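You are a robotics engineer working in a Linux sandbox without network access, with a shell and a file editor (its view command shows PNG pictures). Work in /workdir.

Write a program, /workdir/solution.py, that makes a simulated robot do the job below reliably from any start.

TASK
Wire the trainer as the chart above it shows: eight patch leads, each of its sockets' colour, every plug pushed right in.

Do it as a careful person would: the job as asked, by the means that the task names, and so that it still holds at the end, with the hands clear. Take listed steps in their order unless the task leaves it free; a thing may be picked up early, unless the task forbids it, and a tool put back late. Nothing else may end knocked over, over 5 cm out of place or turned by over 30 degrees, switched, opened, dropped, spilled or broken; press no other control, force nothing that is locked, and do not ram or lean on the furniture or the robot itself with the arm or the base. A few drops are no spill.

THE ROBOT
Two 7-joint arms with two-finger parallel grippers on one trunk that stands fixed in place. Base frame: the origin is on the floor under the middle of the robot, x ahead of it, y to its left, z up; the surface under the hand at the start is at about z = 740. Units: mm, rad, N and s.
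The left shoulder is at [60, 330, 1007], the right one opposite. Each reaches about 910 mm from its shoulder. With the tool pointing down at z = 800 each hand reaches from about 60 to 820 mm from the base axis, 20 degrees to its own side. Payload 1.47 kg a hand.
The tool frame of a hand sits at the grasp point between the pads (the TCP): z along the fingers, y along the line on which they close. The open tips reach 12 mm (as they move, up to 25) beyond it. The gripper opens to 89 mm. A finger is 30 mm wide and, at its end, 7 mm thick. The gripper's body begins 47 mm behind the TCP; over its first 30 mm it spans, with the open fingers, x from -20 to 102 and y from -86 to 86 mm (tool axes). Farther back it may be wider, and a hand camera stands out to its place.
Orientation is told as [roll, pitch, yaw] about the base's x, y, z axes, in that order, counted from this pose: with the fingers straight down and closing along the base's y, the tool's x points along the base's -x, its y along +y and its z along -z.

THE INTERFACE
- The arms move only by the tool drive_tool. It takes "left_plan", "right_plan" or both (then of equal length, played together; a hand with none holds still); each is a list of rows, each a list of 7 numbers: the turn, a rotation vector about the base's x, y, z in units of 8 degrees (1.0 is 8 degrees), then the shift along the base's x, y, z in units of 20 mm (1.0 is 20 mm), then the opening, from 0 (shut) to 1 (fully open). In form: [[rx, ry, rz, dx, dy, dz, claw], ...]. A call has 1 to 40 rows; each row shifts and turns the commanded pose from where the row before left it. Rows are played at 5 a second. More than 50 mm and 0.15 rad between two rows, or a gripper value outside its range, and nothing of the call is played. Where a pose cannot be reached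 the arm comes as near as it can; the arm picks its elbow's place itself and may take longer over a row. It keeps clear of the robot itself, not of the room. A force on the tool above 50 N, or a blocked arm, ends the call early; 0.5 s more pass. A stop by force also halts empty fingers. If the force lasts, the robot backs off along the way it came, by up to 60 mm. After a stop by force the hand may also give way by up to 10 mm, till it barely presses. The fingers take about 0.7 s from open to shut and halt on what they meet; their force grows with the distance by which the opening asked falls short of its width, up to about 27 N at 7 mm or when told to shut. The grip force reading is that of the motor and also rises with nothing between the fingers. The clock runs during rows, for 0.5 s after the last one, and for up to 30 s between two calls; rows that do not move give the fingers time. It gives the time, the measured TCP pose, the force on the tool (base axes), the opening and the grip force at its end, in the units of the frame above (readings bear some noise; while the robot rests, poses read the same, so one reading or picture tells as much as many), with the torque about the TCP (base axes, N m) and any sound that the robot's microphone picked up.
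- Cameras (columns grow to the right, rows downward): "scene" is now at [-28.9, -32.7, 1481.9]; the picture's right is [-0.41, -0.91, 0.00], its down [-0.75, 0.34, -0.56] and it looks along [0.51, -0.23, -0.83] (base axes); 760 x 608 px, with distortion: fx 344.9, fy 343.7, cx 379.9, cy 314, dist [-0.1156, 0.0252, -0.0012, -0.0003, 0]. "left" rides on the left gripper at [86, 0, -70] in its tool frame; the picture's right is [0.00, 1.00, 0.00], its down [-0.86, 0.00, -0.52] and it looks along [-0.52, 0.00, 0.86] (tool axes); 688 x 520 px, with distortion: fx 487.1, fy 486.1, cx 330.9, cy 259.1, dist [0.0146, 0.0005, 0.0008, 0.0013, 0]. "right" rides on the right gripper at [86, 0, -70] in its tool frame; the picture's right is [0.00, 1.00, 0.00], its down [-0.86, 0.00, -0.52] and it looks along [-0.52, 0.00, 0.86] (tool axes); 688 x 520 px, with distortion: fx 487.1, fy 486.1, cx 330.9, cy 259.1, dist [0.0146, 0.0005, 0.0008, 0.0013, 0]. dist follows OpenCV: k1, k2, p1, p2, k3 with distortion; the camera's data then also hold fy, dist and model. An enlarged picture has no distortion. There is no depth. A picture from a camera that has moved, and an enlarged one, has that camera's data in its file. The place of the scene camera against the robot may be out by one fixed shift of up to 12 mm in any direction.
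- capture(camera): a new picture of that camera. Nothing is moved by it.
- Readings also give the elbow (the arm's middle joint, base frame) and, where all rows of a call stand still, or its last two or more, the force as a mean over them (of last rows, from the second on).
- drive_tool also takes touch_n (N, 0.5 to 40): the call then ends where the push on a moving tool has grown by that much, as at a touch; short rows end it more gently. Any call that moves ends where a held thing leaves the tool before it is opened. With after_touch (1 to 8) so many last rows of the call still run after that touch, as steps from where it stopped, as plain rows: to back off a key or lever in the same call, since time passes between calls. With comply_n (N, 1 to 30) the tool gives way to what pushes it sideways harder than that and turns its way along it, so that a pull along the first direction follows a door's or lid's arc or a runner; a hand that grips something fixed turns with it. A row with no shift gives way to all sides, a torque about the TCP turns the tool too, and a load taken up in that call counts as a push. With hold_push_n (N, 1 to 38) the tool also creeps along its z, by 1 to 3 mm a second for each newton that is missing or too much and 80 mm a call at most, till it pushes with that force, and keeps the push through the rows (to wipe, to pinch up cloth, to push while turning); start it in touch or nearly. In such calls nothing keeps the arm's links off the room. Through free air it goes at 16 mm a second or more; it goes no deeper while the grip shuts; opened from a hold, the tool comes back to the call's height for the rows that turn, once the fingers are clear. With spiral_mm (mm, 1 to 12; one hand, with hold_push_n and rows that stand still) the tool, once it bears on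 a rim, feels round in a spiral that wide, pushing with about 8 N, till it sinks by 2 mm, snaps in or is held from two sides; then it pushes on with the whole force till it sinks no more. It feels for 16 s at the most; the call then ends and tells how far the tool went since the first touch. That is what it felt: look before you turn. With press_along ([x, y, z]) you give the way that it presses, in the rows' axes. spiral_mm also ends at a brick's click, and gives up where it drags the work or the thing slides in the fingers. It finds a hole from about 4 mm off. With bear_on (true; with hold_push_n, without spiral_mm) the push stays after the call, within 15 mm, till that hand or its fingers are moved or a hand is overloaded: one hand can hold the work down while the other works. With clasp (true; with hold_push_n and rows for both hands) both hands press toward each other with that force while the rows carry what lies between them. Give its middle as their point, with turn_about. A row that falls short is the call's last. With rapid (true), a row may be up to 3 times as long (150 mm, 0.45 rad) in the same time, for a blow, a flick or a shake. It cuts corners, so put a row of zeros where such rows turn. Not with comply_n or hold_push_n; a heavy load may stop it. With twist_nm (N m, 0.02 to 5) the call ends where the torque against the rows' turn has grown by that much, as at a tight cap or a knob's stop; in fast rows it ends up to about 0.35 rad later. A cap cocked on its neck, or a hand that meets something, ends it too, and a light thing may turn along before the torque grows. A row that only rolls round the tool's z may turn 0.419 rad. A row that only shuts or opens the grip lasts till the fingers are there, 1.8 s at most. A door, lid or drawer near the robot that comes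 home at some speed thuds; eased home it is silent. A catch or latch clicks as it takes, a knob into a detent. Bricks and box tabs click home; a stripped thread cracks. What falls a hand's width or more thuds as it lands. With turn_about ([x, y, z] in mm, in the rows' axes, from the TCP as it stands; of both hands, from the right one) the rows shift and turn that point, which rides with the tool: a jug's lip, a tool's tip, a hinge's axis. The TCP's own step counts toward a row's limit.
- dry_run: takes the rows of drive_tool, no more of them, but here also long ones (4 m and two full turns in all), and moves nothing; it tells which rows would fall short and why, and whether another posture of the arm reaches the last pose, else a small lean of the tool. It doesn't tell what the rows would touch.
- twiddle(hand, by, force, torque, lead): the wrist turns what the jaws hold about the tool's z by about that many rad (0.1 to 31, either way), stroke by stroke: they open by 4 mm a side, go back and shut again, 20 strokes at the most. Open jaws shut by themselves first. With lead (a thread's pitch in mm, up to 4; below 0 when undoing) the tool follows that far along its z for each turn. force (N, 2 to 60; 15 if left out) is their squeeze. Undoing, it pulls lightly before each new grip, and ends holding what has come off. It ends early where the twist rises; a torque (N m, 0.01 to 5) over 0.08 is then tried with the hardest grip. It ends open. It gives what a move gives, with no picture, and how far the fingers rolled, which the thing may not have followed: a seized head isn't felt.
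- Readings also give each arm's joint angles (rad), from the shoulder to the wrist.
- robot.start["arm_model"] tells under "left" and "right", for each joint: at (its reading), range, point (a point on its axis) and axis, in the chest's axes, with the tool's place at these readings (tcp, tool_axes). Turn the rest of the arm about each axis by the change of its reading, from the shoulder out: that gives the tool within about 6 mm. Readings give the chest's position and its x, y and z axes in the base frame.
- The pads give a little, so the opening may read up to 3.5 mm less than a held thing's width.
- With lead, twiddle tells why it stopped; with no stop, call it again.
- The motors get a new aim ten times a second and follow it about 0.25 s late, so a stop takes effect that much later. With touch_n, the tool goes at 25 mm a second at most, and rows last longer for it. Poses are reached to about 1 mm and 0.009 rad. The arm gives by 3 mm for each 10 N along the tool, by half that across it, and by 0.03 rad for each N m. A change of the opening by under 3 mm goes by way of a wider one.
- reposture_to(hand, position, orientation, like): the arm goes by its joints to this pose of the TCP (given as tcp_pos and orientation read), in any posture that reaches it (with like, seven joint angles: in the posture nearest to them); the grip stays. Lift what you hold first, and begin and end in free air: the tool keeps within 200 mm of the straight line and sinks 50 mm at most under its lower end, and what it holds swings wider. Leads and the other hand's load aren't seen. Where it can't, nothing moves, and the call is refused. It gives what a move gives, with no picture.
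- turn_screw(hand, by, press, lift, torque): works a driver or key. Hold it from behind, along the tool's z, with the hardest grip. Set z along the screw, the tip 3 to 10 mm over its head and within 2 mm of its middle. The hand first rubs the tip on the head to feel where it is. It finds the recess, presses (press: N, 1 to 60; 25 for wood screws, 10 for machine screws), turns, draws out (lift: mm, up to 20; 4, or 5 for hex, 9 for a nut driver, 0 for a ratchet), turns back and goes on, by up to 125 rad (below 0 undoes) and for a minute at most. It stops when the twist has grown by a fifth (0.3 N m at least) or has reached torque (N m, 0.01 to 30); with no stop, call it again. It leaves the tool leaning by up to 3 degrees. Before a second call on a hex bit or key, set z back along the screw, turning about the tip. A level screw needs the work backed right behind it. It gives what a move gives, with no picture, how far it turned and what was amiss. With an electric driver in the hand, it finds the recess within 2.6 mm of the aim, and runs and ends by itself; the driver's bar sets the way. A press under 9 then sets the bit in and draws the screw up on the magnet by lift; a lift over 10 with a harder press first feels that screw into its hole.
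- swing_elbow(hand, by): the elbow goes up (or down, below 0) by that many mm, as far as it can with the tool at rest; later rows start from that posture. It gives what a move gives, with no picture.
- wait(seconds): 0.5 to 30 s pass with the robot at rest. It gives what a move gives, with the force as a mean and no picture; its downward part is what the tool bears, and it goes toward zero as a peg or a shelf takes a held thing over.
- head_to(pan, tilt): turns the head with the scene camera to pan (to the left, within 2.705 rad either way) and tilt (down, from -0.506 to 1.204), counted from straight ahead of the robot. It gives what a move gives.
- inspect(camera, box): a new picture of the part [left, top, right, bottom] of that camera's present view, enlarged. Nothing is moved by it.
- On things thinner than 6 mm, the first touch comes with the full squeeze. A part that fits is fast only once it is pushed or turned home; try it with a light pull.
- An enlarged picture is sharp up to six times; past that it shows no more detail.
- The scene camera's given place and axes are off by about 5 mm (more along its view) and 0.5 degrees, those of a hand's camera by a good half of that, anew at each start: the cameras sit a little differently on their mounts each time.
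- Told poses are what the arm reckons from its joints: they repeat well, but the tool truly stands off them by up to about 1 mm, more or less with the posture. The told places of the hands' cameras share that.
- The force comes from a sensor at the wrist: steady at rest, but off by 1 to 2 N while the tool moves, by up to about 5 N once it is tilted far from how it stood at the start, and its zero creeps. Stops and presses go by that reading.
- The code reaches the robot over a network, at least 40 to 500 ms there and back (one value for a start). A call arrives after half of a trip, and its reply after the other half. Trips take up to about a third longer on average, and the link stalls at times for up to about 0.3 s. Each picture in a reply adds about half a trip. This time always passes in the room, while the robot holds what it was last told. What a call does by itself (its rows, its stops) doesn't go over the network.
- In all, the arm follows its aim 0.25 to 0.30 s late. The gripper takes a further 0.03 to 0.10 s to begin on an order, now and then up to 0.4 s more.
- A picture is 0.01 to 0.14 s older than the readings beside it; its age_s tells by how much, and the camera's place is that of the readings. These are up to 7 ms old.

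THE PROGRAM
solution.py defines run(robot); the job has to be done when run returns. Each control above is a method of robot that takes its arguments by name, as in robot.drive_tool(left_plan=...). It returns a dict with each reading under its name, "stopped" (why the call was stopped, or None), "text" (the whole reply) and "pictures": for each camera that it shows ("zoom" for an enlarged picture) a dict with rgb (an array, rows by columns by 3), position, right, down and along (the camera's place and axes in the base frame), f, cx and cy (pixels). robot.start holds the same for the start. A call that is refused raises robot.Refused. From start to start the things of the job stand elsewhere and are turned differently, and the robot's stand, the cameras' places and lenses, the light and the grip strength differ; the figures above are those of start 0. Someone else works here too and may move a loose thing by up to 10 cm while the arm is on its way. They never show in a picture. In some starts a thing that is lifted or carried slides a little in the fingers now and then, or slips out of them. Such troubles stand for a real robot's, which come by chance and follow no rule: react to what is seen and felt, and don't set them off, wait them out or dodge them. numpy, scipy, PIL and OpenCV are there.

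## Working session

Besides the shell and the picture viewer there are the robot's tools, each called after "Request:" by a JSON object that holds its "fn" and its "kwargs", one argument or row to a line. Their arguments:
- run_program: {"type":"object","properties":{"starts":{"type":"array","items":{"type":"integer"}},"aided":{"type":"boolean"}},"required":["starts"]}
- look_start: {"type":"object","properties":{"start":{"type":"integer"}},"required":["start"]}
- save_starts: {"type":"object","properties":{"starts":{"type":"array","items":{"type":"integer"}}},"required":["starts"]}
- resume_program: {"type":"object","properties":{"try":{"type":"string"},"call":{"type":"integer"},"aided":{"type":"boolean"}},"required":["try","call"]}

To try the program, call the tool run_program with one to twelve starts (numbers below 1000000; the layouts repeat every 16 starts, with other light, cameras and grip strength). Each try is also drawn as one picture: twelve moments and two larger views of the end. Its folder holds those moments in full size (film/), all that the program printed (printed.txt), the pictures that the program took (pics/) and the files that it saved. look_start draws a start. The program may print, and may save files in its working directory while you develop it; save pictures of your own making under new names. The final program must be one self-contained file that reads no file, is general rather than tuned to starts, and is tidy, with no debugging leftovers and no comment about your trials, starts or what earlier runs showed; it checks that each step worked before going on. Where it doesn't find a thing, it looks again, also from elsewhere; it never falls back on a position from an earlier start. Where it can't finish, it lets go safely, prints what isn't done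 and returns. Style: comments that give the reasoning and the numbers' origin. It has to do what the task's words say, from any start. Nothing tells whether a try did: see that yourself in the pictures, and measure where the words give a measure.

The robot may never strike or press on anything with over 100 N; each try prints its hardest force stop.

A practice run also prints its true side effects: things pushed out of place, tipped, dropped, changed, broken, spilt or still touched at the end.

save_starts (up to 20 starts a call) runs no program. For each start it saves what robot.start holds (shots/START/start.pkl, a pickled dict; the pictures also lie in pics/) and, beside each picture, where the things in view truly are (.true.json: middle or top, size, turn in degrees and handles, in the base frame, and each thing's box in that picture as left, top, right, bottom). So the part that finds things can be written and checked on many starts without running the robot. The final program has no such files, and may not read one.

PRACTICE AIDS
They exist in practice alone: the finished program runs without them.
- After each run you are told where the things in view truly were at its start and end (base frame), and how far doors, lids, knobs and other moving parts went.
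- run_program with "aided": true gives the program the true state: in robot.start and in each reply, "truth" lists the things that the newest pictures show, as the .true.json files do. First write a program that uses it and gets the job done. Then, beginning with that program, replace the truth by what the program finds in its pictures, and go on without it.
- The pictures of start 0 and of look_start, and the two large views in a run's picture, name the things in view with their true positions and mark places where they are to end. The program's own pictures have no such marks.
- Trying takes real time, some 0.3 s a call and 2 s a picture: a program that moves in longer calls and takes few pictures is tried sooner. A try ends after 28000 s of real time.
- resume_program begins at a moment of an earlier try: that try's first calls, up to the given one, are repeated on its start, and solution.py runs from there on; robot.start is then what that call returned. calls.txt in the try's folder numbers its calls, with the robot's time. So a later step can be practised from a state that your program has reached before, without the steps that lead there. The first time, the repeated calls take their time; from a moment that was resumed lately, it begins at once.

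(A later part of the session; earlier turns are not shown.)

```bash
cd /workdir && cat src/30_camera.py src/40_trainer.py
```

```text
class View:
    """One picture with its camera's place, for going between pixels and the base frame."""

    def __init__(self, picture):
        self.rgb = np.asarray(picture["rgb"], np.uint8)
        self.eye = np.array(picture["position"], float)
        self.axes = np.column_stack([picture["right"], picture["down"], picture["along"]]).astype(float)
        self.K = np.array([[picture["f"], 0, picture["cx"]],
                           [0, picture.get("fy", picture["f"]), picture["cy"]], [0, 0, 1.0]])
        self.dist = np.array(picture.get("dist", np.zeros(5)), float)
        self.size = np.array(self.rgb.shape[1::-1])
        self._colours = None

    def project(self, points):
        p = (np.asarray(points, float) - self.eye) @ self.axes
        n = p[..., :2] / np.maximum(p[..., 2:], 1e-3)
        r2 = np.minimum((n ** 2).sum(-1, keepdims=True), 3.0)
        k1, k2, p1, p2, k3 = self.dist
        x, y = n[..., :1], n[..., 1:]
        n = n * (1 + r2 * (k1 + r2 * (k2 + r2 * k3))) + (r2 < 3.0) * np.concatenate(
            [2 * p1 * x * y + p2 * (r2 + 2 * x * x), p1 * (r2 + 2 * y * y) + 2 * p2 * x * y], -1)
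        return np.clip(n * np.diag(self.K)[:2] + self.K[:2, 2], -1e4, 1e4)

    def shows(self, points, margin=0):
        uv = self.project(points)
        return ((uv >= margin) & (uv <= self.size - 1 - margin)).all(-1)

    def rays(self, pixels):
        n = cv2.undistortPoints(np.asarray(pixels, float).reshape(-1, 1, 2), self.K, self.dist)[:, 0]
        return unit(np.column_stack([n, np.ones(len(n))]) @ self.axes.T)

    def on_plane(self, pixels, point, normal=UP):
        d = self.rays(pixels)
        return self.eye + d * (((point - self.eye) @ normal) / (d @ normal))[:, None]

    def sample(self, image, points):
        """Values of an image at the pixels of base-frame points (a x b x 3); 0 outside it."""
        uv = self.project(points).astype(np.float32)
        return cv2.remap(image, uv[..., 0], uv[..., 1], cv2.INTER_LINEAR)

    def colours(self):
        """For each lead colour, how surely (0 to 1) each pixel has it."""
        if self._colours is None:
            self._colours = colour_maps(self.rgb)
        return self._colours


# Hue (degrees), hue tolerance and least saturation of each colour. Bench, walls and the trainer's
# case stay under these saturations once the picture's colour cast is taken out.
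COLOURS = {"red": (0, 22, 0.42), "yellow": (47, 17, 0.45), "green": (140, 35, 0.36), "blue": (217, 20, 0.52)}


def colour_maps(rgb):
    image = cv2.GaussianBlur(rgb.astype(np.float32), (0, 0), 0.7)
    few = image[::6, ::6].reshape(-1, 3)
    few = few[(few.min(1) > 0.55 * few.max(1)) & (few.max(1) > 50)]
    if len(few) > 100:
        grey = np.median(few / few.mean(1, keepdims=True), axis=0)
        image = image / grey.astype(np.float32) ** 0.7
    hue, sat, val = cv2.split(cv2.cvtColor(image / 255, cv2.COLOR_RGB2HSV))
    lit = np.clip((val - 0.09) / 0.05, 0, 1)
    return {name: (np.clip((tol - np.abs((hue - h + 180) % 360 - 180)) / 8 + 0.5, 0, 1)
                   * np.clip((sat - s) / 0.24 + 0.5, 0, 1) * lit).astype(np.float32)
            for name, (h, tol, s) in COLOURS.items()}


class Mount:
    """The true place of a hand camera on its gripper. The told one is out by a few mm, which is
    more than a socket allows; the open fingers, whose place is known, show by how much."""

    def __init__(self, picture, pose):
        view = View(picture)
        self.eye, self.axes = (view.eye - pose[0]) @ pose[1], pose[1].T @ view.axes
        self.known = False

    def view(self, picture, pose):
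        view = View(picture)
        view.eye, view.axes = pose[0] + pose[1] @ self.eye, pose[1] @ self.axes
        return view

    @staticmethod
    def finger_edges(width):
        """Outline edges of the open fingers in the tool frame: two ends and a point off the finger.
        They are the fingertip, the pad's end and the pad's far side."""
        edges = []
        for s in (-1, 1):
            y = s * width / 2
            edges += [((15.0, y + s * 3, 11.4), (15.0, y + s * 6, 11.4), (15.0, y + s * 4, 20)),
                      ((6.0, y, 11.4), (-9.0, y, 11.4), (0, y - s * 8, 11.4)),
                      ((-14.5, y, 5.0), (-14.5, y, -7.0), (-14.5, y - s * 8, 0))]
        return np.array(edges)

    def learn(self, picture, width):
        """Fit place and roll to the fingers' outline. False if the background is too dark for it."""
        view = View(picture)
        grey = cv2.GaussianBlur(view.rgb.max(2).astype(np.float32), (0, 0), 0.8)
        edges = self.finger_edges(width)
        along = np.linspace(0, 1, 9)[:, None]

        def outline(x):
            view.eye, view.axes = self.eye + x[:3], self.axes @ turn(UP, x[3])
            uv = view.project(edges)
            normal = unit((uv[:, 1] - uv[:, 0])[:, ::-1] * [1, -1])
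            normal *= np.sign(((uv[:, 2] - uv[:, 0]) * normal).sum(1))[:, None]
            return uv[:, None, 0] + along * (uv[:, None, 1] - uv[:, None, 0]), normal

        def pick(image, uv):
            return cv2.remap(image, *uv.astype(np.float32).transpose(2, 0, 1), cv2.INTER_LINEAR)

        # A coarse search for the offset that puts dark inside the outline and light outside it.
        dark = cv2.GaussianBlur((grey < 0.5 * np.percentile(grey, 60)).astype(np.float32), (0, 0), 2.0)
        normal = outline(np.zeros(4))[1]
        steps = np.arange(-7, 7.1, 0.7)
        tries = np.array([self.axes @ (a, b, c) for a in steps for b in steps for c in steps[::2]])
        uv = view.project(edges[None, :, :2].mean(2) - tries[:, None])
        x = np.r_[tries[(pick(dark, uv - 3 * normal) - pick(dark, uv + 3 * normal)).sum(1).argmax()], 0]
        for span in (7, 4):
            spots, normal = outline(x)
            t = np.arange(-span, span + 0.1, 0.5)
            uv = (spots[:, :, None] + t[:, None] * normal[:, None, None]).reshape(-1, len(t), 2)
            slope = np.gradient(pick(grey, uv), axis=1)
            weight = np.clip(slope - 0.6 * slope.max(1, keepdims=True), 0, None) + 1e-9
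            found = ((uv * weight[..., None]).sum(1) / weight.sum(1, keepdims=True)).reshape(spots.shape)
            sharp = (slope.max(1) > 3).reshape(spots.shape[:2])

            def misfit(x):
                spots, normal = outline(x)
                return np.r_[(((spots - found) * normal[:, None]).sum(2) * sharp).ravel(), x[3]]

            fit = least_squares(misfit, x, loss="soft_l1", f_scale=0.5)
            x = fit.x
        good = sharp & (np.abs(fit.fun[:-1]).reshape(sharp.shape) < 1.2)
        if good.sum(1).min() < 5:
            return False
        self.eye, self.axes, self.known = self.eye + x[:3], self.axes @ turn(UP, x[3]), True
        return True


def round_blobs(view):
    """Pixel centres of the filled round patches of any lead colour."""
    found = []
    for chance in view.colours().values():
        for outline in cv2.findContours((chance > 0.5).astype(np.uint8), cv2.RETR_EXTERNAL, cv2.CHAIN_APPROX_NONE)[0]:
            if len(outline) >= 10:
                centre, (a, b), _ = cv2.fitEllipse(outline)
                if a * b > 8 and min(a, b) > 0.5 * max(a, b) \
                        and abs(cv2.contourArea(outline) / (np.pi * a * b / 4) - 1) < 0.12:
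                    found.append(centre)
    return np.array(found).reshape(-1, 2)


def find_trainer(view, bench_z):
    """The bench frame from the grid of sockets in a wide picture, or None."""
    blobs = round_blobs(view)
    if len(blobs) < 12:
        return None
    # Every blob is tried as every socket, at each turn of the trainer.
    best = (0, None, None)
    for yaw in np.radians(np.arange(-45, 46, 3)):
        grid = Bench(np.zeros(3), yaw).point(SOCKETS)
        origins = np.vstack([view.on_plane(blobs, (bench_z + g[2]) * UP) - g for g in grid])
        gaps = np.linalg.norm(view.project(origins[:, None] + grid)[:, :, None] - blobs, axis=3).min(2)
        gaps *= np.linalg.norm(origins - view.eye, axis=1)[:, None] / view.K[0, 0]
        score = np.clip(15 - gaps, 0, None).sum(1)
        if score.max() > best[0]:
            best = (score.max(), origins[score.argmax()], yaw)
    if best[1] is None:
        return None
    x = np.r_[best[1], best[2]]
    for limit in (15, 6):
        gaps = np.linalg.norm(view.project(Bench(x[:3], x[3]).point(SOCKETS))[:, None] - blobs, axis=2)
        seen = gaps.min(1) * np.linalg.norm(x[:3] - view.eye) / view.K[0, 0] < limit
        # With an end column unseen the grid could as well lie one pitch further on.
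        if seen.sum() < 12 or not seen[[0, 8]].any() or not seen[[7, 15]].any():
            return None
        match = blobs[gaps.argmin(1)[seen]]
        x = least_squares(lambda x: (view.project(Bench(x[:3], x[3]).point(SOCKETS[seen])) - match).ravel(),
                          x, loss="soft_l1", x_scale=[1, 1, 1, 0.01]).x
    return Bench(x[:3], x[3])


def socket_colours(view, bench):
    """The colour of each socket's ring, None where it is hidden."""
    t = np.linspace(0, 2 * np.pi, 16, endpoint=False)[:, None]
    rings = bench.point(SOCKETS[:, None] + 5.8 * (np.cos(t) * FACE_UP + np.sin(t) * [0, 1, 0]))
    share = np.array([view.sample(chance, rings).mean(1) for chance in view.colours().values()])
    return [list(COLOURS)[s.argmax()] if s.max() > 0.55 else None for s in share.T]


def face_patch(view, bench, image, centre, half, step):
    """A square of the trainer's face, seen straight on: rows go up the slope, columns to the left."""
    t = np.arange(-half, half + step / 2, step)
    return view.sample(image, bench.point(centre + t[:, None, None] * FACE_UP + t[None, :, None] * [0, 1, 0])), t


def find_ring(view, bench, socket, colour, reach=9.0):
    """Where a socket's ring lies on the face as this picture shows it (bench frame), or None.
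    A lead or a finger may cover up to about a third of its rim."""
    step = 0.3
    if not view.shows(bench.point(SOCKETS[socket]), 20):
        return None
    patch, t = face_patch(view, bench, view.colours()[colour], SOCKETS[socket], reach + 13, step)
    k = np.arange(-40, 41) * step
    r = np.hypot(k[:, None], k)
    band, beyond = (r > 4.0) & (r < RING_R - 0.5), (r > RING_R + 0.7) & (r < 12)
    score = cv2.filter2D(patch, -1, (band / band.sum() - beyond / beyond.sum()).astype(np.float32))
    score[np.hypot(t[:, None], t) > reach] = -1
    if score.max() < 0.45:
        return None
    centre = np.array(np.unravel_index(score.argmax(), score.shape), float)
    # The rim, where the colour falls to half, is sampled all round and a circle is fitted to it.
    a = np.linspace(0, 2 * np.pi, 60, endpoint=False)
    ways, radii = np.column_stack([np.cos(a), np.sin(a)]), np.arange(RING_R - 2.4, RING_R + 2.41, 0.2)
    spokes = ndimage.map_coordinates(patch, (centre + ways[:, None] * radii[:, None] / step).transpose(2, 0, 1), order=1)
    clean = (spokes[:, :4].min(1) > 0.6) & (spokes[:, -4:].max(1) < 0.3)
    if clean.sum() < 36:
        return None
    rim = radii[0] + 0.2 * ((spokes > 0.5).sum(1) - 0.5)
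    fit = least_squares(lambda x: (ways @ x[:2] + x[2] - rim)[clean], [0, 0, RING_R], loss="cauchy", f_scale=0.2)
    if (np.abs(fit.fun) < 0.4).sum() < 34 or abs(fit.x[2] - RING_R) > 0.9:
        return None
    up, left = t[0] + centre * step + fit.x[:2]
    return SOCKETS[socket] + up * FACE_UP + [0, left, 0]


def ring_pixels(view, bench, colours, sockets=range(16), reach=9.0):
    """{socket: pixel} for the rings that a hand camera's picture shows clearly."""
    rings = {s: find_ring(view, bench, s, colours[s], reach) for s in sockets}
    return {s: view.project(bench.point(p)) for s, p in rings.items() if p is not None}


def refit_bench(bench, sightings, free_yaw=True):
    """The bench frame that best fits [(view, {socket: pixel})], held lightly to the old one."""
    def misfit(x):
        trial = Bench(x[:3], x[3])
        off = [(view.project(trial.point(SOCKETS[list(seen)])) - np.array(list(seen.values()))).ravel()
               for view, seen in sightings if seen]
        return np.concatenate(off + [(x[:3] - bench.origin) * 0.05, [(x[3] - bench.yaw) * (5 if free_yaw else 500)]])

    x = least_squares(misfit, np.r_[bench.origin, bench.yaw], loss="soft_l1", x_scale=[1, 1, 1, 0.01]).x
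    return Bench(x[:3], x[3])


def read_chart(view, bench, colours):
    """The (upper socket, lower socket) pairs that the chart joins, or None if it can't be read.

    The chart draws the sockets as two rows of eight dots in the trainer's order, and each lead as
    a straight line in its colour. It is read in its own plane, at 1 mm a pixel."""
    left, up = np.arange(230, -230, -1.0), np.arange(330, 0, -1.0)
    board = bench.point(CHART_FOOT + up[:, None, None] * CHART_UP + left[None, :, None] * [0, 1, 0])
    maps = {name: view.sample(chance, board) for name, chance in view.colours().items()}
    disc = cv2.getStructuringElement(cv2.MORPH_ELLIPSE, (17, 17)).astype(np.float32)
    dots = []
    for name, chance in maps.items():
        # Lines fill under half of a 17 mm disc, even where they cross. The key's bars pass for
        # dots, but they come below the sixteen real ones.
        labels, n = ndimage.label(cv2.filter2D(chance, -1, disc / disc.sum()) > 0.6)
        dots += [(*ndimage.center_of_mass(labels == k), name) for k in range(1, n + 1)]
    dots.sort(key=lambda d: d[0])
    if len(dots) < 16:
        return None
    dots = sorted(dots[:8], key=lambda d: d[1]) + sorted(dots[8:16], key=lambda d: d[1])
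    if [d[2] for d in dots] != list(colours):
        return None
    pairs, t = [], np.linspace(0.15, 0.85, 50)[:, None]
    for upper in range(8):
        drawn = {}
        near = ndimage.maximum_filter(maps[colours[upper]], 5)
        for lower in range(8, 16):
            if colours[lower] == colours[upper]:
                line = np.array(dots[upper][:2]) * (1 - t) + np.array(dots[lower][:2]) * t
                drawn[lower] = (ndimage.map_coordinates(near, line.T, order=1) > 0.2).mean()
        lower = max(drawn, key=drawn.get)
        if drawn.pop(lower) < 0.75 or max(drawn.values(), default=0) > 0.6:
            return None
        pairs.append((upper, lower))
    return pairs if len({lower for _, lower in pairs}) == 8 else None
```

```bash
cd /workdir && cat src/50_rig.py dev/devlib.py dev/off.py dev/mt.py dev/e4.py dev/e5.py
```

```text
class Rig:
    """The robot's controls, in terms of poses (position, axes) and postures."""

    def __init__(self, robot):
        self.robot, self.now = robot, dict(robot.start)
        self.arms = {h: Arm(robot.start, h) for h in HANDS}
        self.claw = {h: float(np.clip(self.width(h) / FULL_OPEN, 0, 1)) for h in HANDS}
        self.mounts = {h: Mount(self.picture(h), self.pose(h)) for h in HANDS}
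        self.bench = None

    def call(self, name, **args):
        reply = getattr(self.robot, name)(**args)
        self.now.update(reply)
        DEV_call(self, name, args, reply)  # DEV
        return reply

    def pose(self, hand):
        return (np.array(self.now[hand + "_tcp_pos"], float),
                Rotation.from_euler("xyz", self.now[hand + "_orientation"]).as_matrix() @ TOOL_DOWN)

    def joints(self, hand):
        return np.array(self.now[hand + "_joint angles"], float)

    def width(self, hand):
        return self.now[hand + "_grip_width"]

    def force(self, hand):
        return np.array(self.now[hand + "_ft_force"], float)

    def picture(self, camera):
        return self.call("capture", camera=camera)["pictures"][camera]

    def look(self, hand):
        return self.mounts[hand].view(self.picture(hand), self.pose(hand))

    def obstacle(self, hand):
        other = HANDS[1 - HANDS.index(hand)]
        return self.arms[other].bulk(self.joints(other))

    def drive(self, hand, poses, speed=150.0, opening=None, rest=0, **options):
        """Move the tool along straight lines through the poses, at about `speed` mm/s.
        Returns False if the move was stopped."""
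        if opening is not None:
            self.claw[hand] = float(np.clip(opening / FULL_OPEN, 0, 1))
        rows, at = [], self.pose(hand)
        for goal in poses:
            for pose in line_of_poses(at, goal, min(speed / 5, 45), min(speed / 1100 + 0.02, 0.14)):
                spin = Rotation.from_matrix(pose[1] @ at[1].T).as_rotvec(degrees=True)
                rows.append([*(spin / 8).tolist(), *((pose[0] - at[0]) / 20).tolist(), self.claw[hand]])
                at = pose
        rows += [[0.0] * 6 + [self.claw[hand]]] * rest
        for k in range(0, len(rows), 40):
            if self.call("drive_tool", **{hand + "_plan": rows[k:k + 40]}, **options)["stopped"]:
                return False
        return True

    def grip(self, hand, opening):
        self.drive(hand, [], opening=opening, rest=1)

    def reposture(self, hand, q):
        position, axes = self.arms[hand].pose(q)
        try:
            reply = self.call("reposture_to", hand=hand, position=position.tolist(), like=list(map(float, q)),
                              orientation=Rotation.from_matrix(axes @ TOOL_DOWN).as_euler("xyz").tolist())
        except self.robot.Refused as refusal:
            DEV_log("refused", refusal)  # DEV
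            return False
        return not reply["stopped"]


import time, pickle
np.set_printoptions(precision=2, suppress=True, linewidth=170)
DEV = {"t": time.time(), "t0": time.time(), "n": 0, "verbose": True}
def DEV_log(*a):
    print(f"[{DEV['n']} {DEV.get('clock', 0):.0f}s {time.time()-DEV['t0']:.0f}r]", *a, flush=True)
def DEV_call(rig, name, args, reply):
    DEV["n"] += 1; t = time.time(); c = rig.now.get("clock", 0)
    if reply.get("pictures"):
        keep = {k: v for k, v in rig.now.items() if k not in ("pictures", "arm_model", "text")}
        keep["pictures"] = {k: {**p, "rgb": cv2.imencode(".jpg", p["rgb"][..., ::-1], [1, 97, cv2.IMWRITE_JPEG_SAMPLING_FACTOR, cv2.IMWRITE_JPEG_SAMPLING_FACTOR_444])[1]} for k, p in reply["pictures"].items()}
        keep["mounts"] = {h: (m.eye, m.axes) for h, m in getattr(rig, "mounts", {}).items()}
        b = getattr(rig, "bench", None); keep["bench"] = b and (b.origin, b.yaw)
        pickle.dump(keep, open(f"c{DEV['n']:04d}.pkl", "wb"))
    if DEV["verbose"] or reply.get("stopped"):
        h = args.get("hand") or ("left" if "left_plan" in args else "right" if "right_plan" in args else None)
        if h: DEV_log("   ", name, h, f"{c-DEV.get('clock',0):.1f}s {t-DEV['t']:.1f}r", rig.pose(h)[0], "F", rig.force(h), "w", rig.width(h), "q", rig.joints(h), (reply.get("stopped") or "")[:300])
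    DEV["t"] = t; DEV["clock"] = c
import glob,sys,os
for _f in sorted(glob.glob('/workdir/src/*.py')): exec(compile(open(_f).read(),_f,'exec'))
exec(open('/workdir/dev/devlib.py').read())
def load(run,n):
    s=pickle.load(open(glob.glob(f'/workdir/runs/{run:03d}_*/c{n:04d}.pkl')[0],'rb')); (cam,p),=s['pictures'].items(); p['rgb']=cv2.imdecode(p['rgb'],1)[...,::-1].copy(); v=View(p); pose=None
    if cam in HANDS:
        pose=(np.array(s[cam+'_tcp_pos']),Rotation.from_euler('xyz',s[cam+'_orientation']).as_matrix()@TOOL_DOWN)
        if cam in s['mounts']: e,a=s['mounts'][cam]; v.eye,v.axes=pose[0]+pose[1]@e,pose[1]@a
    return v,pose,(Bench(*s['bench']) if s['bench'] else None),s
def start(s): return pickle.load(open(f'/workdir/shots/{s}/start.pkl','rb'))
import sys, cv2, numpy as np
# montage: mt.py out cols width files...
out,cols,w=sys.argv[1],int(sys.argv[2]),int(sys.argv[3]); ims=[]
for f in sys.argv[4:]:
    im=cv2.imread(f); h=int(w*520/688); s=min(w/im.shape[1],h/im.shape[0])
    im=cv2.resize(im,None,fx=s,fy=s,interpolation=cv2.INTER_AREA); c=np.zeros((h,w,3),np.uint8); c[:im.shape[0],:im.shape[1]]=im[:h,:w]
    cv2.putText(c,f.split('/')[-1][:-4],(4,14),0,0.5,(255,0,255),1); ims.append(c)
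while len(ims)%cols: ims.append(np.zeros_like(ims[0]))
cv2.imwrite(out,np.vstack([np.hstack(ims[i:i+cols]) for i in range(0,len(ims),cols)]))
def run(robot):
    rig=Rig(robot); h='left'; a=rig.arms[h]
    print(rig.mounts[h].learn(rig.picture(h),rig.width(h)), rig.mounts[h].eye)
    cols=[{'r':'red','b':'blue','y':'yellow','g':'green'}[k] for k in 'rbyyygggbryygygg']
    b=rig.bench=Bench([504.5,9.5,740],0)
    rig.drive('right',[(np.array([330,-380,1100.]),TOOL_DOWN)])
    def best(pose,near,w=0.5):
        Q=a.postures(pose,near,96); l,hh=a.clearance(Q,b,rig.obstacle(h)); c=a.strain(Q)+np.clip(40-l,0,None)/15+w*np.linalg.norm(Q-near,axis=1); c[l<10]=99; print('best',c.min(),Q[c.argmin()]); return Q[c.argmin()]
    d=unit([0.176,-0.984,0]); R=hold_frame(d,UP,60)
    C=np.array([495,230,746.3])+d*(10-31); C[2]=741
    p=C-R@PAD_CORNER
    q=best((p+UP*60,R),rig.joints(h))
    rig.reposture(h,a.solve((p+[0,60,200],R),[q])[0][0])
    rig.grip(h,28)
    rig.reposture(h,q); print(q-rig.joints(h))
    rig.look(h)
    rig.drive(h,[(p+UP*6,R)],speed=100)
    rig.drive(h,[(p-UP*4,R)],speed=20,touch_n=2); print(rig.now['text'][:700])
    rig.look(h)
    rig.grip(h,0)
    rig.drive(h,[(p+UP*40,R)],speed=100)
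    rig.look(h)
    rig.drive(h,[(np.array([350,230,1120.]),R)],speed=150)
    tip=np.array([-27.9,0,44.4]); N=FACE_N
    Ri=hold_frame(-N,np.array([0,np.sin(1.3),0])+np.cos(1.3)*FACE_UP,60)
    S=b.point(SOCKETS[11])
    pre=S+N*25+[0,35,0]-Ri@tip
    qi=best((pre,Ri),rig.joints(h),0.3)
    hi=np.array([335,200,1115.])
    st,ok=a.follow(np.array([qi]),line_of_poses((pre,Ri),(hi,Ri))); print(ok)
    rig.reposture(h,st[-1,0]); print(st[-1,0]-rig.joints(h))
    rig.picture('scene')
    rig.drive(h,[(hi-UP*45,Ri)],speed=80)
    rig.picture('scene')
    rig.drive(h,[(np.array([350,100,960.]),Ri),(pre+N*40,Ri),(pre,Ri)],speed=100)
    rig.picture('scene')
    v=rig.look(h); r=ring_pixels(v,b,cols); print(r.keys())
    if len(r)>1: print(refit_bench(b,[(v,r)],False).origin)
    for s in r: print(s,v.on_plane([r[s]],S,N)[0]-b.point(SOCKETS[s]))
    rig.drive(h,[(S+N*5-Ri@tip,Ri)],speed=60)
    rig.look(h)
    rig.call('inspect',camera='scene',box=[290,230,410,326])
    for k in range(3):
        rig.drive(h,[(S+N*5-Ri@tip,Ri)],speed=60); print('err',rig.pose(h)[0]+rig.pose(h)[1]@tip-S-N*5)
    rig.drive(h,[(S-N*8-Ri@tip,Ri)],speed=8,touch_n=2)
    print('tip',rig.pose(h)[0]+rig.pose(h)[1]@tip-S)
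    rig.look(h)
def run(robot):
    robot.start['arm_model']=robot.start.get('arm_model')
    rig=Rig(robot); h='left'; a=rig.arms[h]; rig.claw[h]=0; DEV['verbose']=False
    rig.mounts[h].eye=np.array([84.6,-0.37,-66.67])
    b=rig.bench=Bench([505.3,9.1,740.3],0); N=FACE_N
    tip=np.array([-27.9,0,44.4]); S=b.point(SOCKETS[11])
    def rep(t):
        p,R=rig.pose(h); e=p+R@tip-S; F=rig.force(h); print(t,'depth %.1f lat %.1f %.1f'%(-e@N,e@FACE_UP,e[1]),'Fn %.1f lat %.1f %.1f'%(F@N,F@FACE_UP,F[1]),rig.width(h),rig.now[h+'_torque'],rig.now['stopped'] and rig.now['stopped'][:60], [l for l in rig.now['text'].split('\n') if 'sound' in l or 'click' in l])
    def step(d,n=2,**k):
        rig.call('drive_tool',left_plan=[[0,0,0,*(-N*d/20/n),rig.claw[h]]]*n,**k)
    for i in range(9): step(2); rep('in')
    rig.call('inspect',camera='scene',box=[290,230,410,326])
    rig.look(h)
    for i in range(3): step(2); rep('in')
    rig.look(h)
    for i in range(7): step(-2); rep('out')
    step(22,20,touch_n=25); rep('touch')
    rig.look(h)
    rig.grip(h,22); rep('open')
    p,R=rig.pose(h); rig.drive(h,[(p-R[:,2]*60,R)],speed=80)
    rig.look(h)
    rig.call('inspect',camera='scene',box=[250,200,450,400])
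    print(rig.now['truth'])
```

```bash
cd /workdir && ls runs runs/007* runs/006* tmp shots/1 shots/1/pics; python3 dev/mt.py tmp/a.png 4 480 $(for i in 0 1 2 3 4 5 6 7 8 9 10 11 12 13 14 15; do cp shots/$i/pics/000_scene.png tmp/s$i.png; echo tmp/s$i.png; done)
```

```text
runs:
002_start1
003_start1
004_start1
005_start1
006_start1
007_start1

runs/006_start1:
c0001.pkl
c0002.pkl
c0003.pkl
c0008.pkl
c0011.pkl
c0014.pkl
c0017.pkl
c0019.pkl
c0021.pkl
c0022.pkl
c0024.pkl
c0025.pkl
c0030.pkl
calls.txt
film
film.png
pics
printed.txt
solution.py

runs/007_start1:
c0001.pkl
c0002.pkl
c0012.pkl
c0013.pkl
c0017.pkl
c0026.pkl
c0029.pkl
c0030.pkl
calls.txt
film
film.png
pics
printed.txt
solution.py

shots/1:
pics
start.pkl

shots/1/pics:
000_left.json
000_left.png
000_left.true.json
000_right.json
000_right.png
000_right.true.json
000_scene.json
000_scene.png
000_scene.true.json

tmp:
a.png
c1.py
c2.py
f1.py
g1.py
g2.py
k1.py
m0.png
m1.png
m2.png
m3.png
mont.py
t1.py
t2.py
```

View /workdir/tmp/a.png

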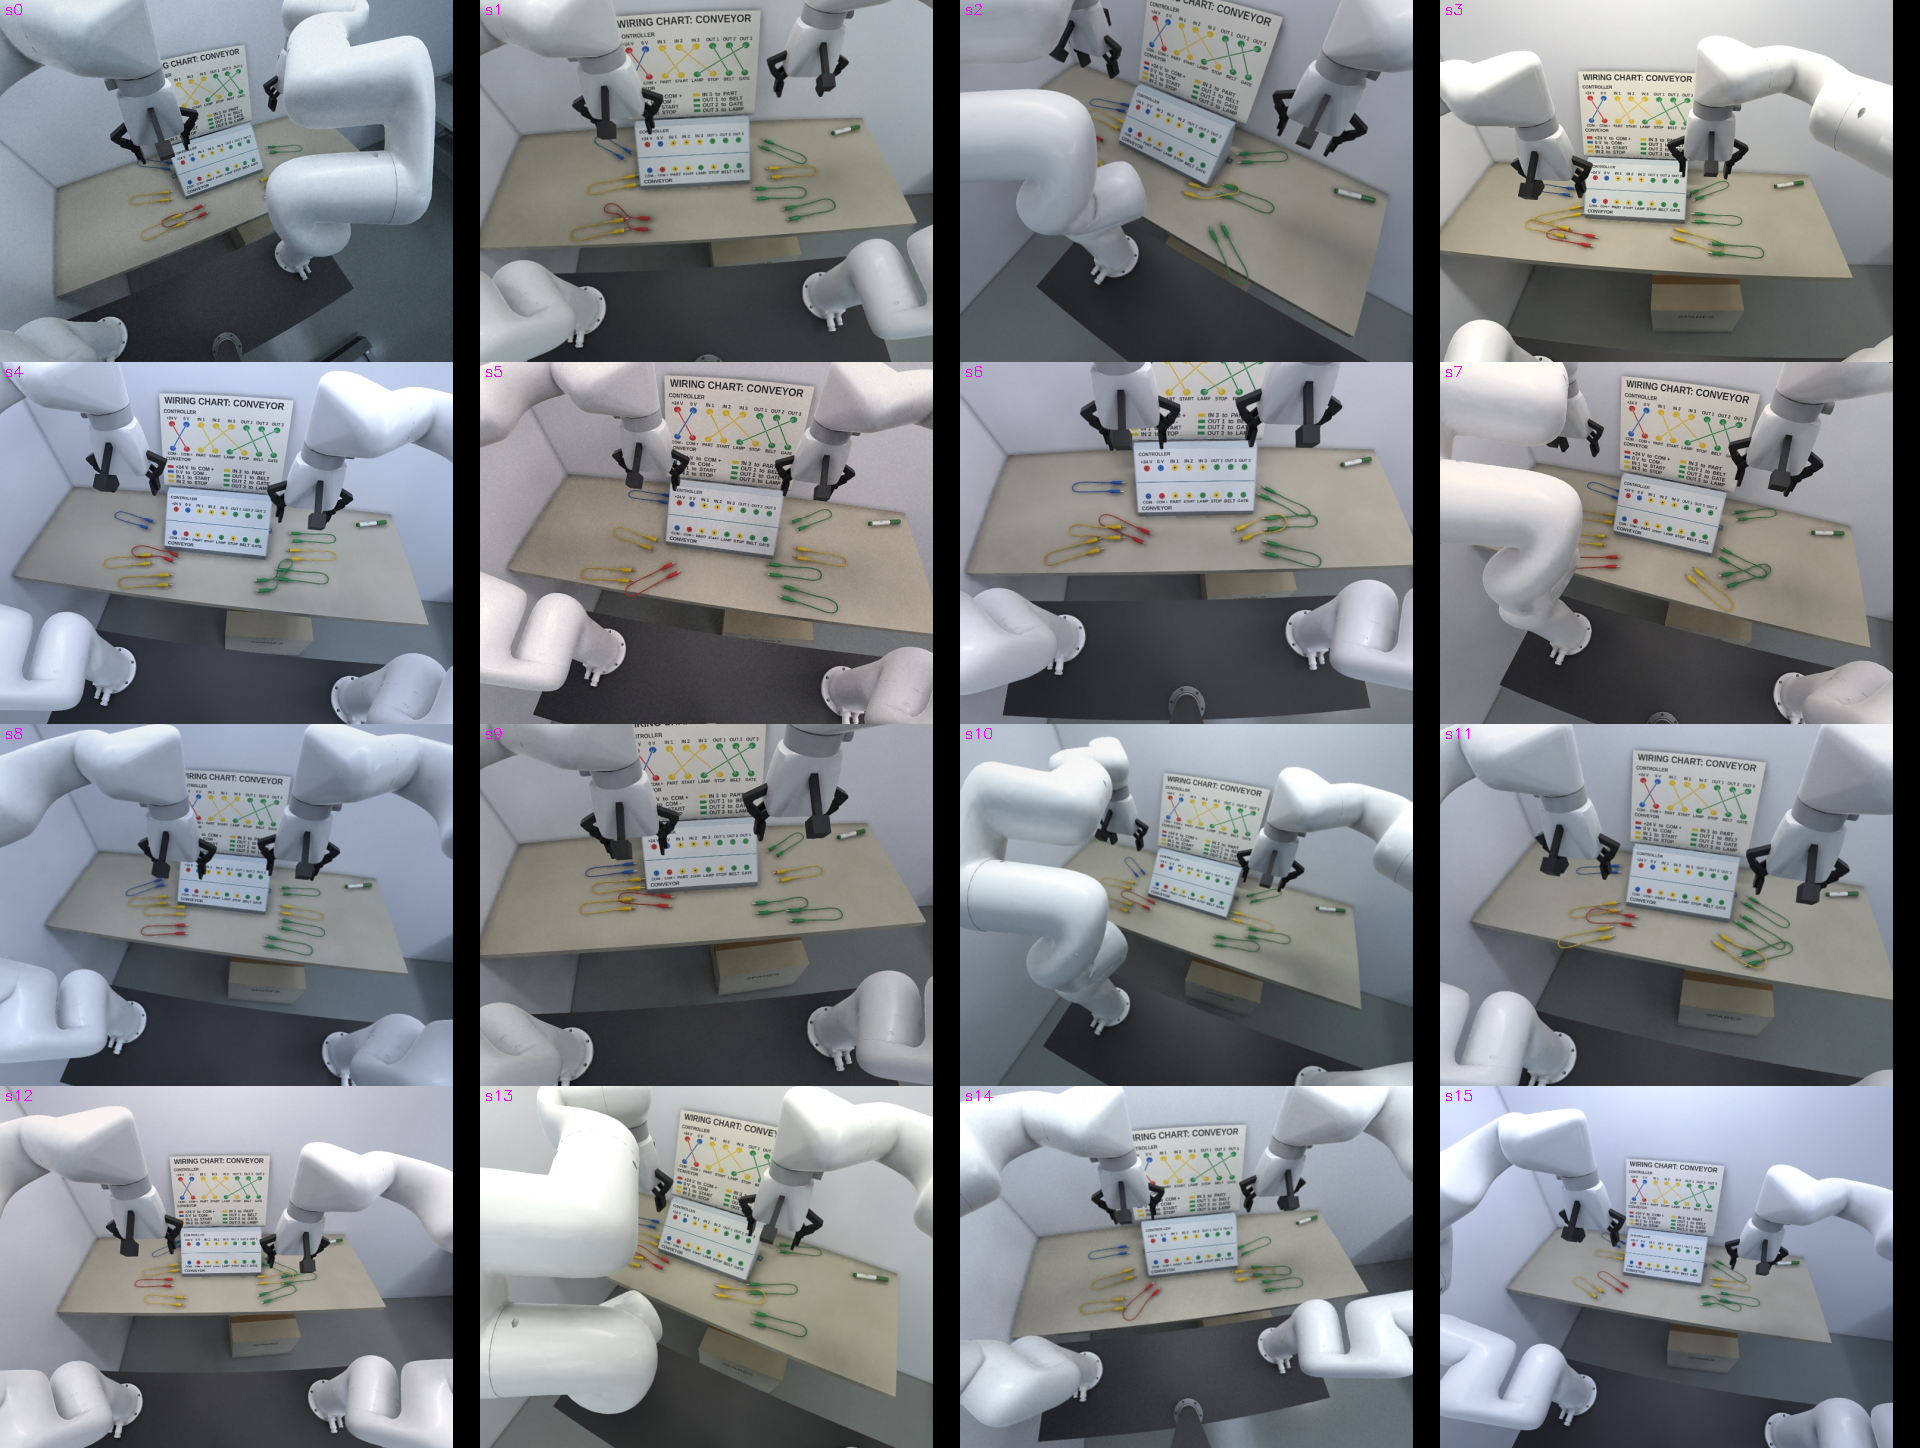

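View /workdir/runs/007_start1/film.png

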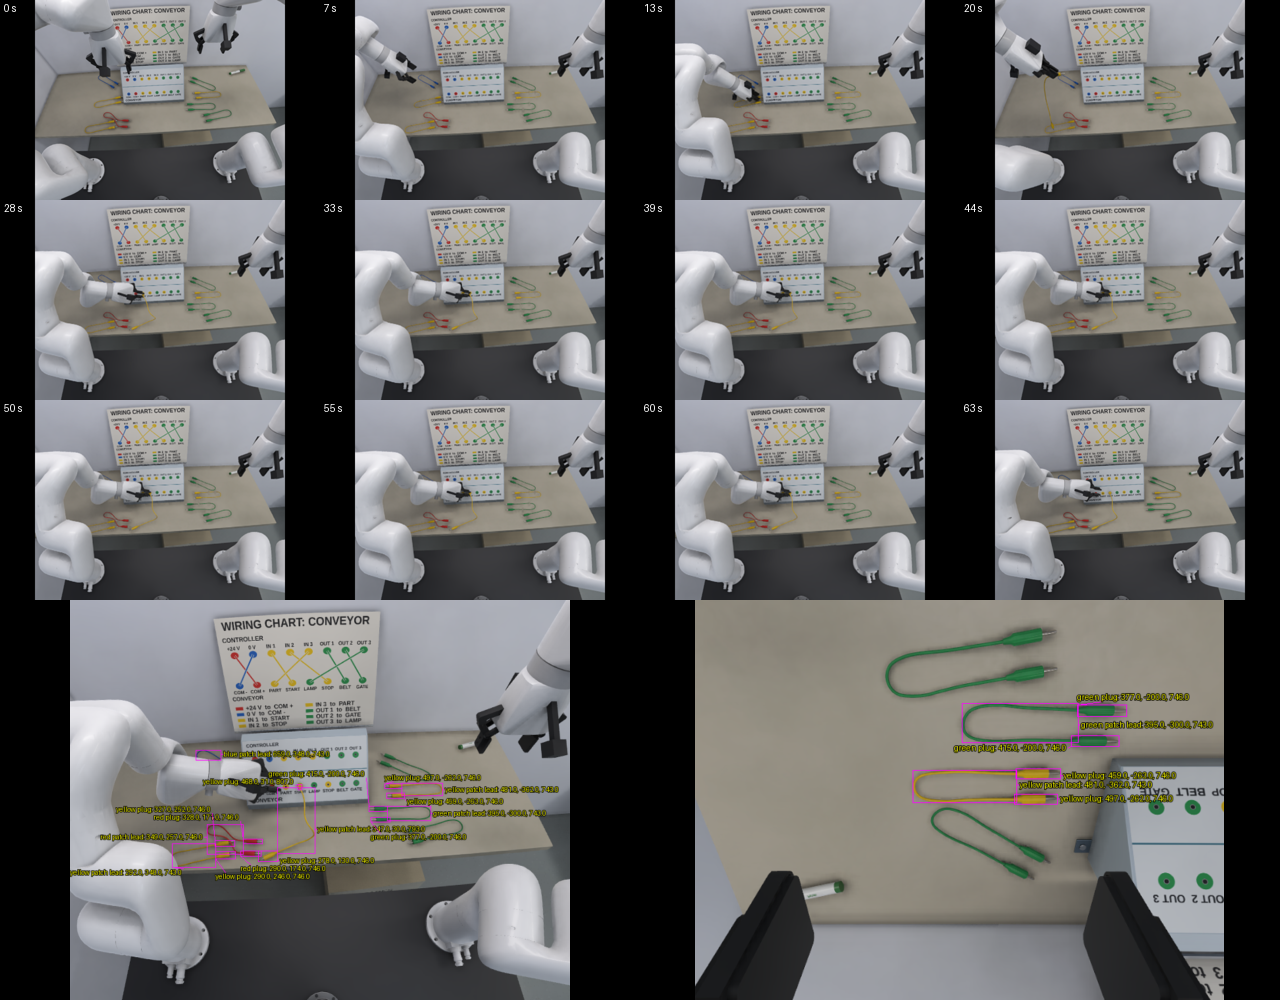

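```bash
cd /workdir && ls runs/006_start1/pics runs/007_start1/pics; cat runs/006_start1/calls.txt | cut -c1-150 | head -40; cat runs/006_start1/printed.txt | cut -c1-200 | head -60
```

```text
runs/006_start1/pics:
000_left.json
000_left.png
000_right.json
000_right.png
000_scene.json
000_scene.png
001_left.json
001_left.png
002_right.json
002_right.png
003_left.json
003_left.png
009_left.json
009_left.png
013_left.json
013_left.png
016_left.json
016_left.png
020_scene.json
020_scene.png
022_scene.json
022_scene.png
024_scene.json
024_scene.png
025_left.json
025_left.png
027_left.json
027_left.png
028_zoom.json
028_zoom.png
034_left.json
034_left.png

runs/007_start1/pics:
036_left.json
036_left.png
037_left.json
037_left.png
038_right.json
038_right.png
050_zoom.json
050_zoom.png
051_left.json
051_left.png
055_left.json
055_left.png
066_left.json
066_left.png
070_left.json
070_left.png
071_zoom.json
071_zoom.png
1 0.1 s capture
2 0.3 s capture
3 0.4 s capture
4 2.6 s drive_tool
5 6.8 s reposture_to
6 8.0 s drive_tool
7 10.0 s reposture_to
8 10.1 s capture
9 11.5 s drive_tool
10 13.0 s drive_tool
11 13.1 s capture
12 15.2 s drive_tool
13 16.4 s drive_tool
14 16.5 s capture
15 19.6 s drive_tool
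16 22.7 s reposture_to
17 22.8 s capture
18 24.1 s drive_tool
19 24.2 s capture
20 27.9 s drive_tool
21 28.0 s capture
22 28.2 s capture
23 30.2 s drive_tool
24 30.3 s capture
25 30.4 s inspect
26 31.3 s drive_tool
27 32.2 s drive_tool
28 33.0 s drive_tool
29 35.3 s drive_tool
30 35.4 s capture
True [ 84.6   -0.37 -66.67]
[4 0s 5r]     drive_tool right 2.6s 1.6r [ 329.1 -379.6 1099.5] F [-0.3  0.3 -0.1] w 88.9 q [ 1.2  -1.13 -0.65  2.19 -0.62  1.92 -2.5 ] 
best 1.7369096121688568 [ 0.14  0.56 -0.41  1.93 -2.2  -0.97 -2.27]
[5 3s 7r]     reposture_to left 4.2s 2.6r [491.2 310.7 970.2] F [ 0.1 -0.1  0. ] w 88.9 q [ 0.09  0.4  -0.48  1.71 -2.41 -1.28 -2.05] 
[6 7s 9r]     drive_tool left 1.2s 1.7r [491.3 310.4 970.2] F [-0.1  0.2  0.1] w 27.5 q [ 0.1   0.4  -0.48  1.71 -2.41 -1.28 -2.05] 
[7 8s 11r]     reposture_to left 2.0s 1.7r [491.9 250.8 830.3] F [ 0.2 -0.1 -0.1] w 27.5 q [ 0.09  0.55 -0.35  1.93 -2.22 -0.95 -2.26] 
[ 0.05  0.01 -0.06  0.    0.02 -0.02 -0.01]
[9 10s 13r]     drive_tool left 1.5s 1.2r [490.6 250.7 776.4] F [-0.1  0.   0. ] w 27.5 q [ 0.06  0.66 -0.33  1.95 -2.12 -0.89 -2.4 ] 
[10 12s 14r]     drive_tool left 1.5s 1.0r [492.  249.6 769.2] F [-0.2 -0.2  0.6] w 27.5 q [ 0.06  0.68 -0.32  1.95 -2.11 -0.87 -2.4 ] stopped in row 3 (left hand): the force on the tool changed by as
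clock: 13.0
left_tcp_pos: [492.0, 249.6, 769.2]
left_orientation: [-0.002, -0.517, -1.391]
left_ft_force: [-0.2, -0.2, 0.6]
left_torque: [0.03, -0.03, 0.03]
left_grip_width: 27.5
left_finger_force: 0.0
left_joint angles: [0.063, 0.675, -0.319, 1.948, -2.114, -0.871, -2.403]
left_elbow: [282.9, 332.0, 1204.2]
right_tcp_pos: [329.6, -379.6, 1099.7]
right_orientation: [-0.004, -0.002, 0.0]
right_ft_force: [0.1, 0.1, 0.2]
right_torque: [-0.02, 0.01, 0.0]
right_grip_width: 88.9
right_finger_force: 0.0
right_joint angles: [1.204, -1.122, -0.651, 2.183, -0.623, 1.915, -2.494]
right_elbow: [2.0, -571.0, 1172.1]
left joints allow a turn about the tool's z of: [1.396, -5.585]
chest position: [0.2, 0.1
[12 13s 18r]     drive_tool left 2.2s 2.1r [491.7 249.4 769.5] F [1.1 0.5 2.1] w 12.3 q [ 0.06  0.67 -0.32  1.96 -2.11 -0.87 -2.4 ] 
[13 15s 20r]     drive_tool left 1.2s 2.0r [490.9 249.9 808.9] F [-0.2  0.4  0.1] w 12.1 q [ 0.09  0.6  -0.35  1.93 -2.18 -0.94 -2.31] 
[15 16s 26r]     drive_tool left 3.2s 5.0r [ 350.8  229.2 1119.8] F [ 0.2  0.1 -0.6] w 12.1 q [ 0.29 -0.21 -0.31  1.89 -2.68 -1.37 -1.49] 
best 0.5280485756351283 [ 0.18  0.51 -0.2   2.44 -1.45 -1.09 -0.67]
[ True]
[16 20s 32r]     reposture_to left 3.1s 6.2r [ 334.5  199.8 1114.8] F [-0.2  0.  -0.4] w 12.1 q [ 0.07 -0.3  -0.37  2.32 -2.19 -1.33  0.25] 
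[-0.01  0.    0.01 -0.    0.   -0.01 -0.  ]
[18 23s 36r]     drive_tool left 1.4s 2.1r [ 335.3  200.4 1069.5] F [ 0.   0.  -0.6] w 12.1 q [ 0.07 -0.24 -0.41  2.43 -2.16 -1.28  0.09] 
[20 24s 43r]     drive_tool left 3.8s 5.5r [429.1  88.2 855.3] F [-0.2 -0.3 -0.3] w 12.1 q [ 0.2   0.52 -0.22  2.43 -1.45 -1.1  -0.67] 
dict_keys([2, 3, 4, 5, 6, 7, 10, 12, 13, 14, 15])
[505.28   9.08 740.38]
2 [ 0.38 -0.41  0.38]
3 [ 0.44 -0.16  0.44]
4 [ 0.49 -0.23  0.49]
5 [ 0.57 -0.11  0.57]
6 [ 0.62 -0.11  0.62]
7 [ 0.64 -0.17  0.64]
10 [ 0.62 -0.35  0.62]
12 [ 0.61 -0.24  0.61]
13 [ 0.63 -0.21  0.63]
14 [ 0.66 -0.14  0.66]
15 [ 0.65 -0.23  0.65]
[23 28s 48r]     drive_tool left 2.3s 2.3r [442.5  55.2 841.6] F [-0.2  0.2 -0.1] w 12.1 q [ 0.24  0.57 -0.16  2.38 -1.35 -1.05 -0.67] 
[26 30s 51r]     drive_tool left 1.1s 1.5r [443.4  53.7 841.2] F [-0.3 -0.5  0.1] w 12.1 q [ 0.25  0.57 -0.16  2.37 -1.35 -1.05 -0.67] 
err [ 0.43 -0.22 -0.06]
[27 31s 52r]     drive_tool left 0.9s 1.0r [442.9  54.  841.2] F [-0.3  0.1 -0.1] w 12.1 q [ 0.24  0.58 -0.16  2.36 -1.37 -1.06 -0.65] 
err [-0.57 -0.42 -0.12]
[28 32s 54r]     drive_tool left 0.8s 1.5r [443.1  54.2 841.1] F [-0.2 -0.2 -0.2] w 12.1 q [ 0.24  0.57 -0.16  2.37 -1.35 -1.05 -0.67] 
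err [ 0.13  0.28 -0.16]
[29 33s 57r]     drive_tool left 2.3s 3.2r [449.2  53.1 834.7] F [ 0.  -0.9 -0.4] w 12.1 q [ 0.24  0.6  -0.15  2.34 -1.35 -1.06 -0.67] stopped in row 8 (left hand): the force on the tool changed by as
tip [ 2.61 -0.89 -3.05]
```

```bash
cd /workdir && python3 dev/mt.py tmp/a.png 3 640 runs/006_start1/pics/{009,013,016,025,027,034}_left.png runs/007_start1/pics/{051,070}_left.png runs/007_start1/pics/071_zoom.png
```

```text
(no output)
```

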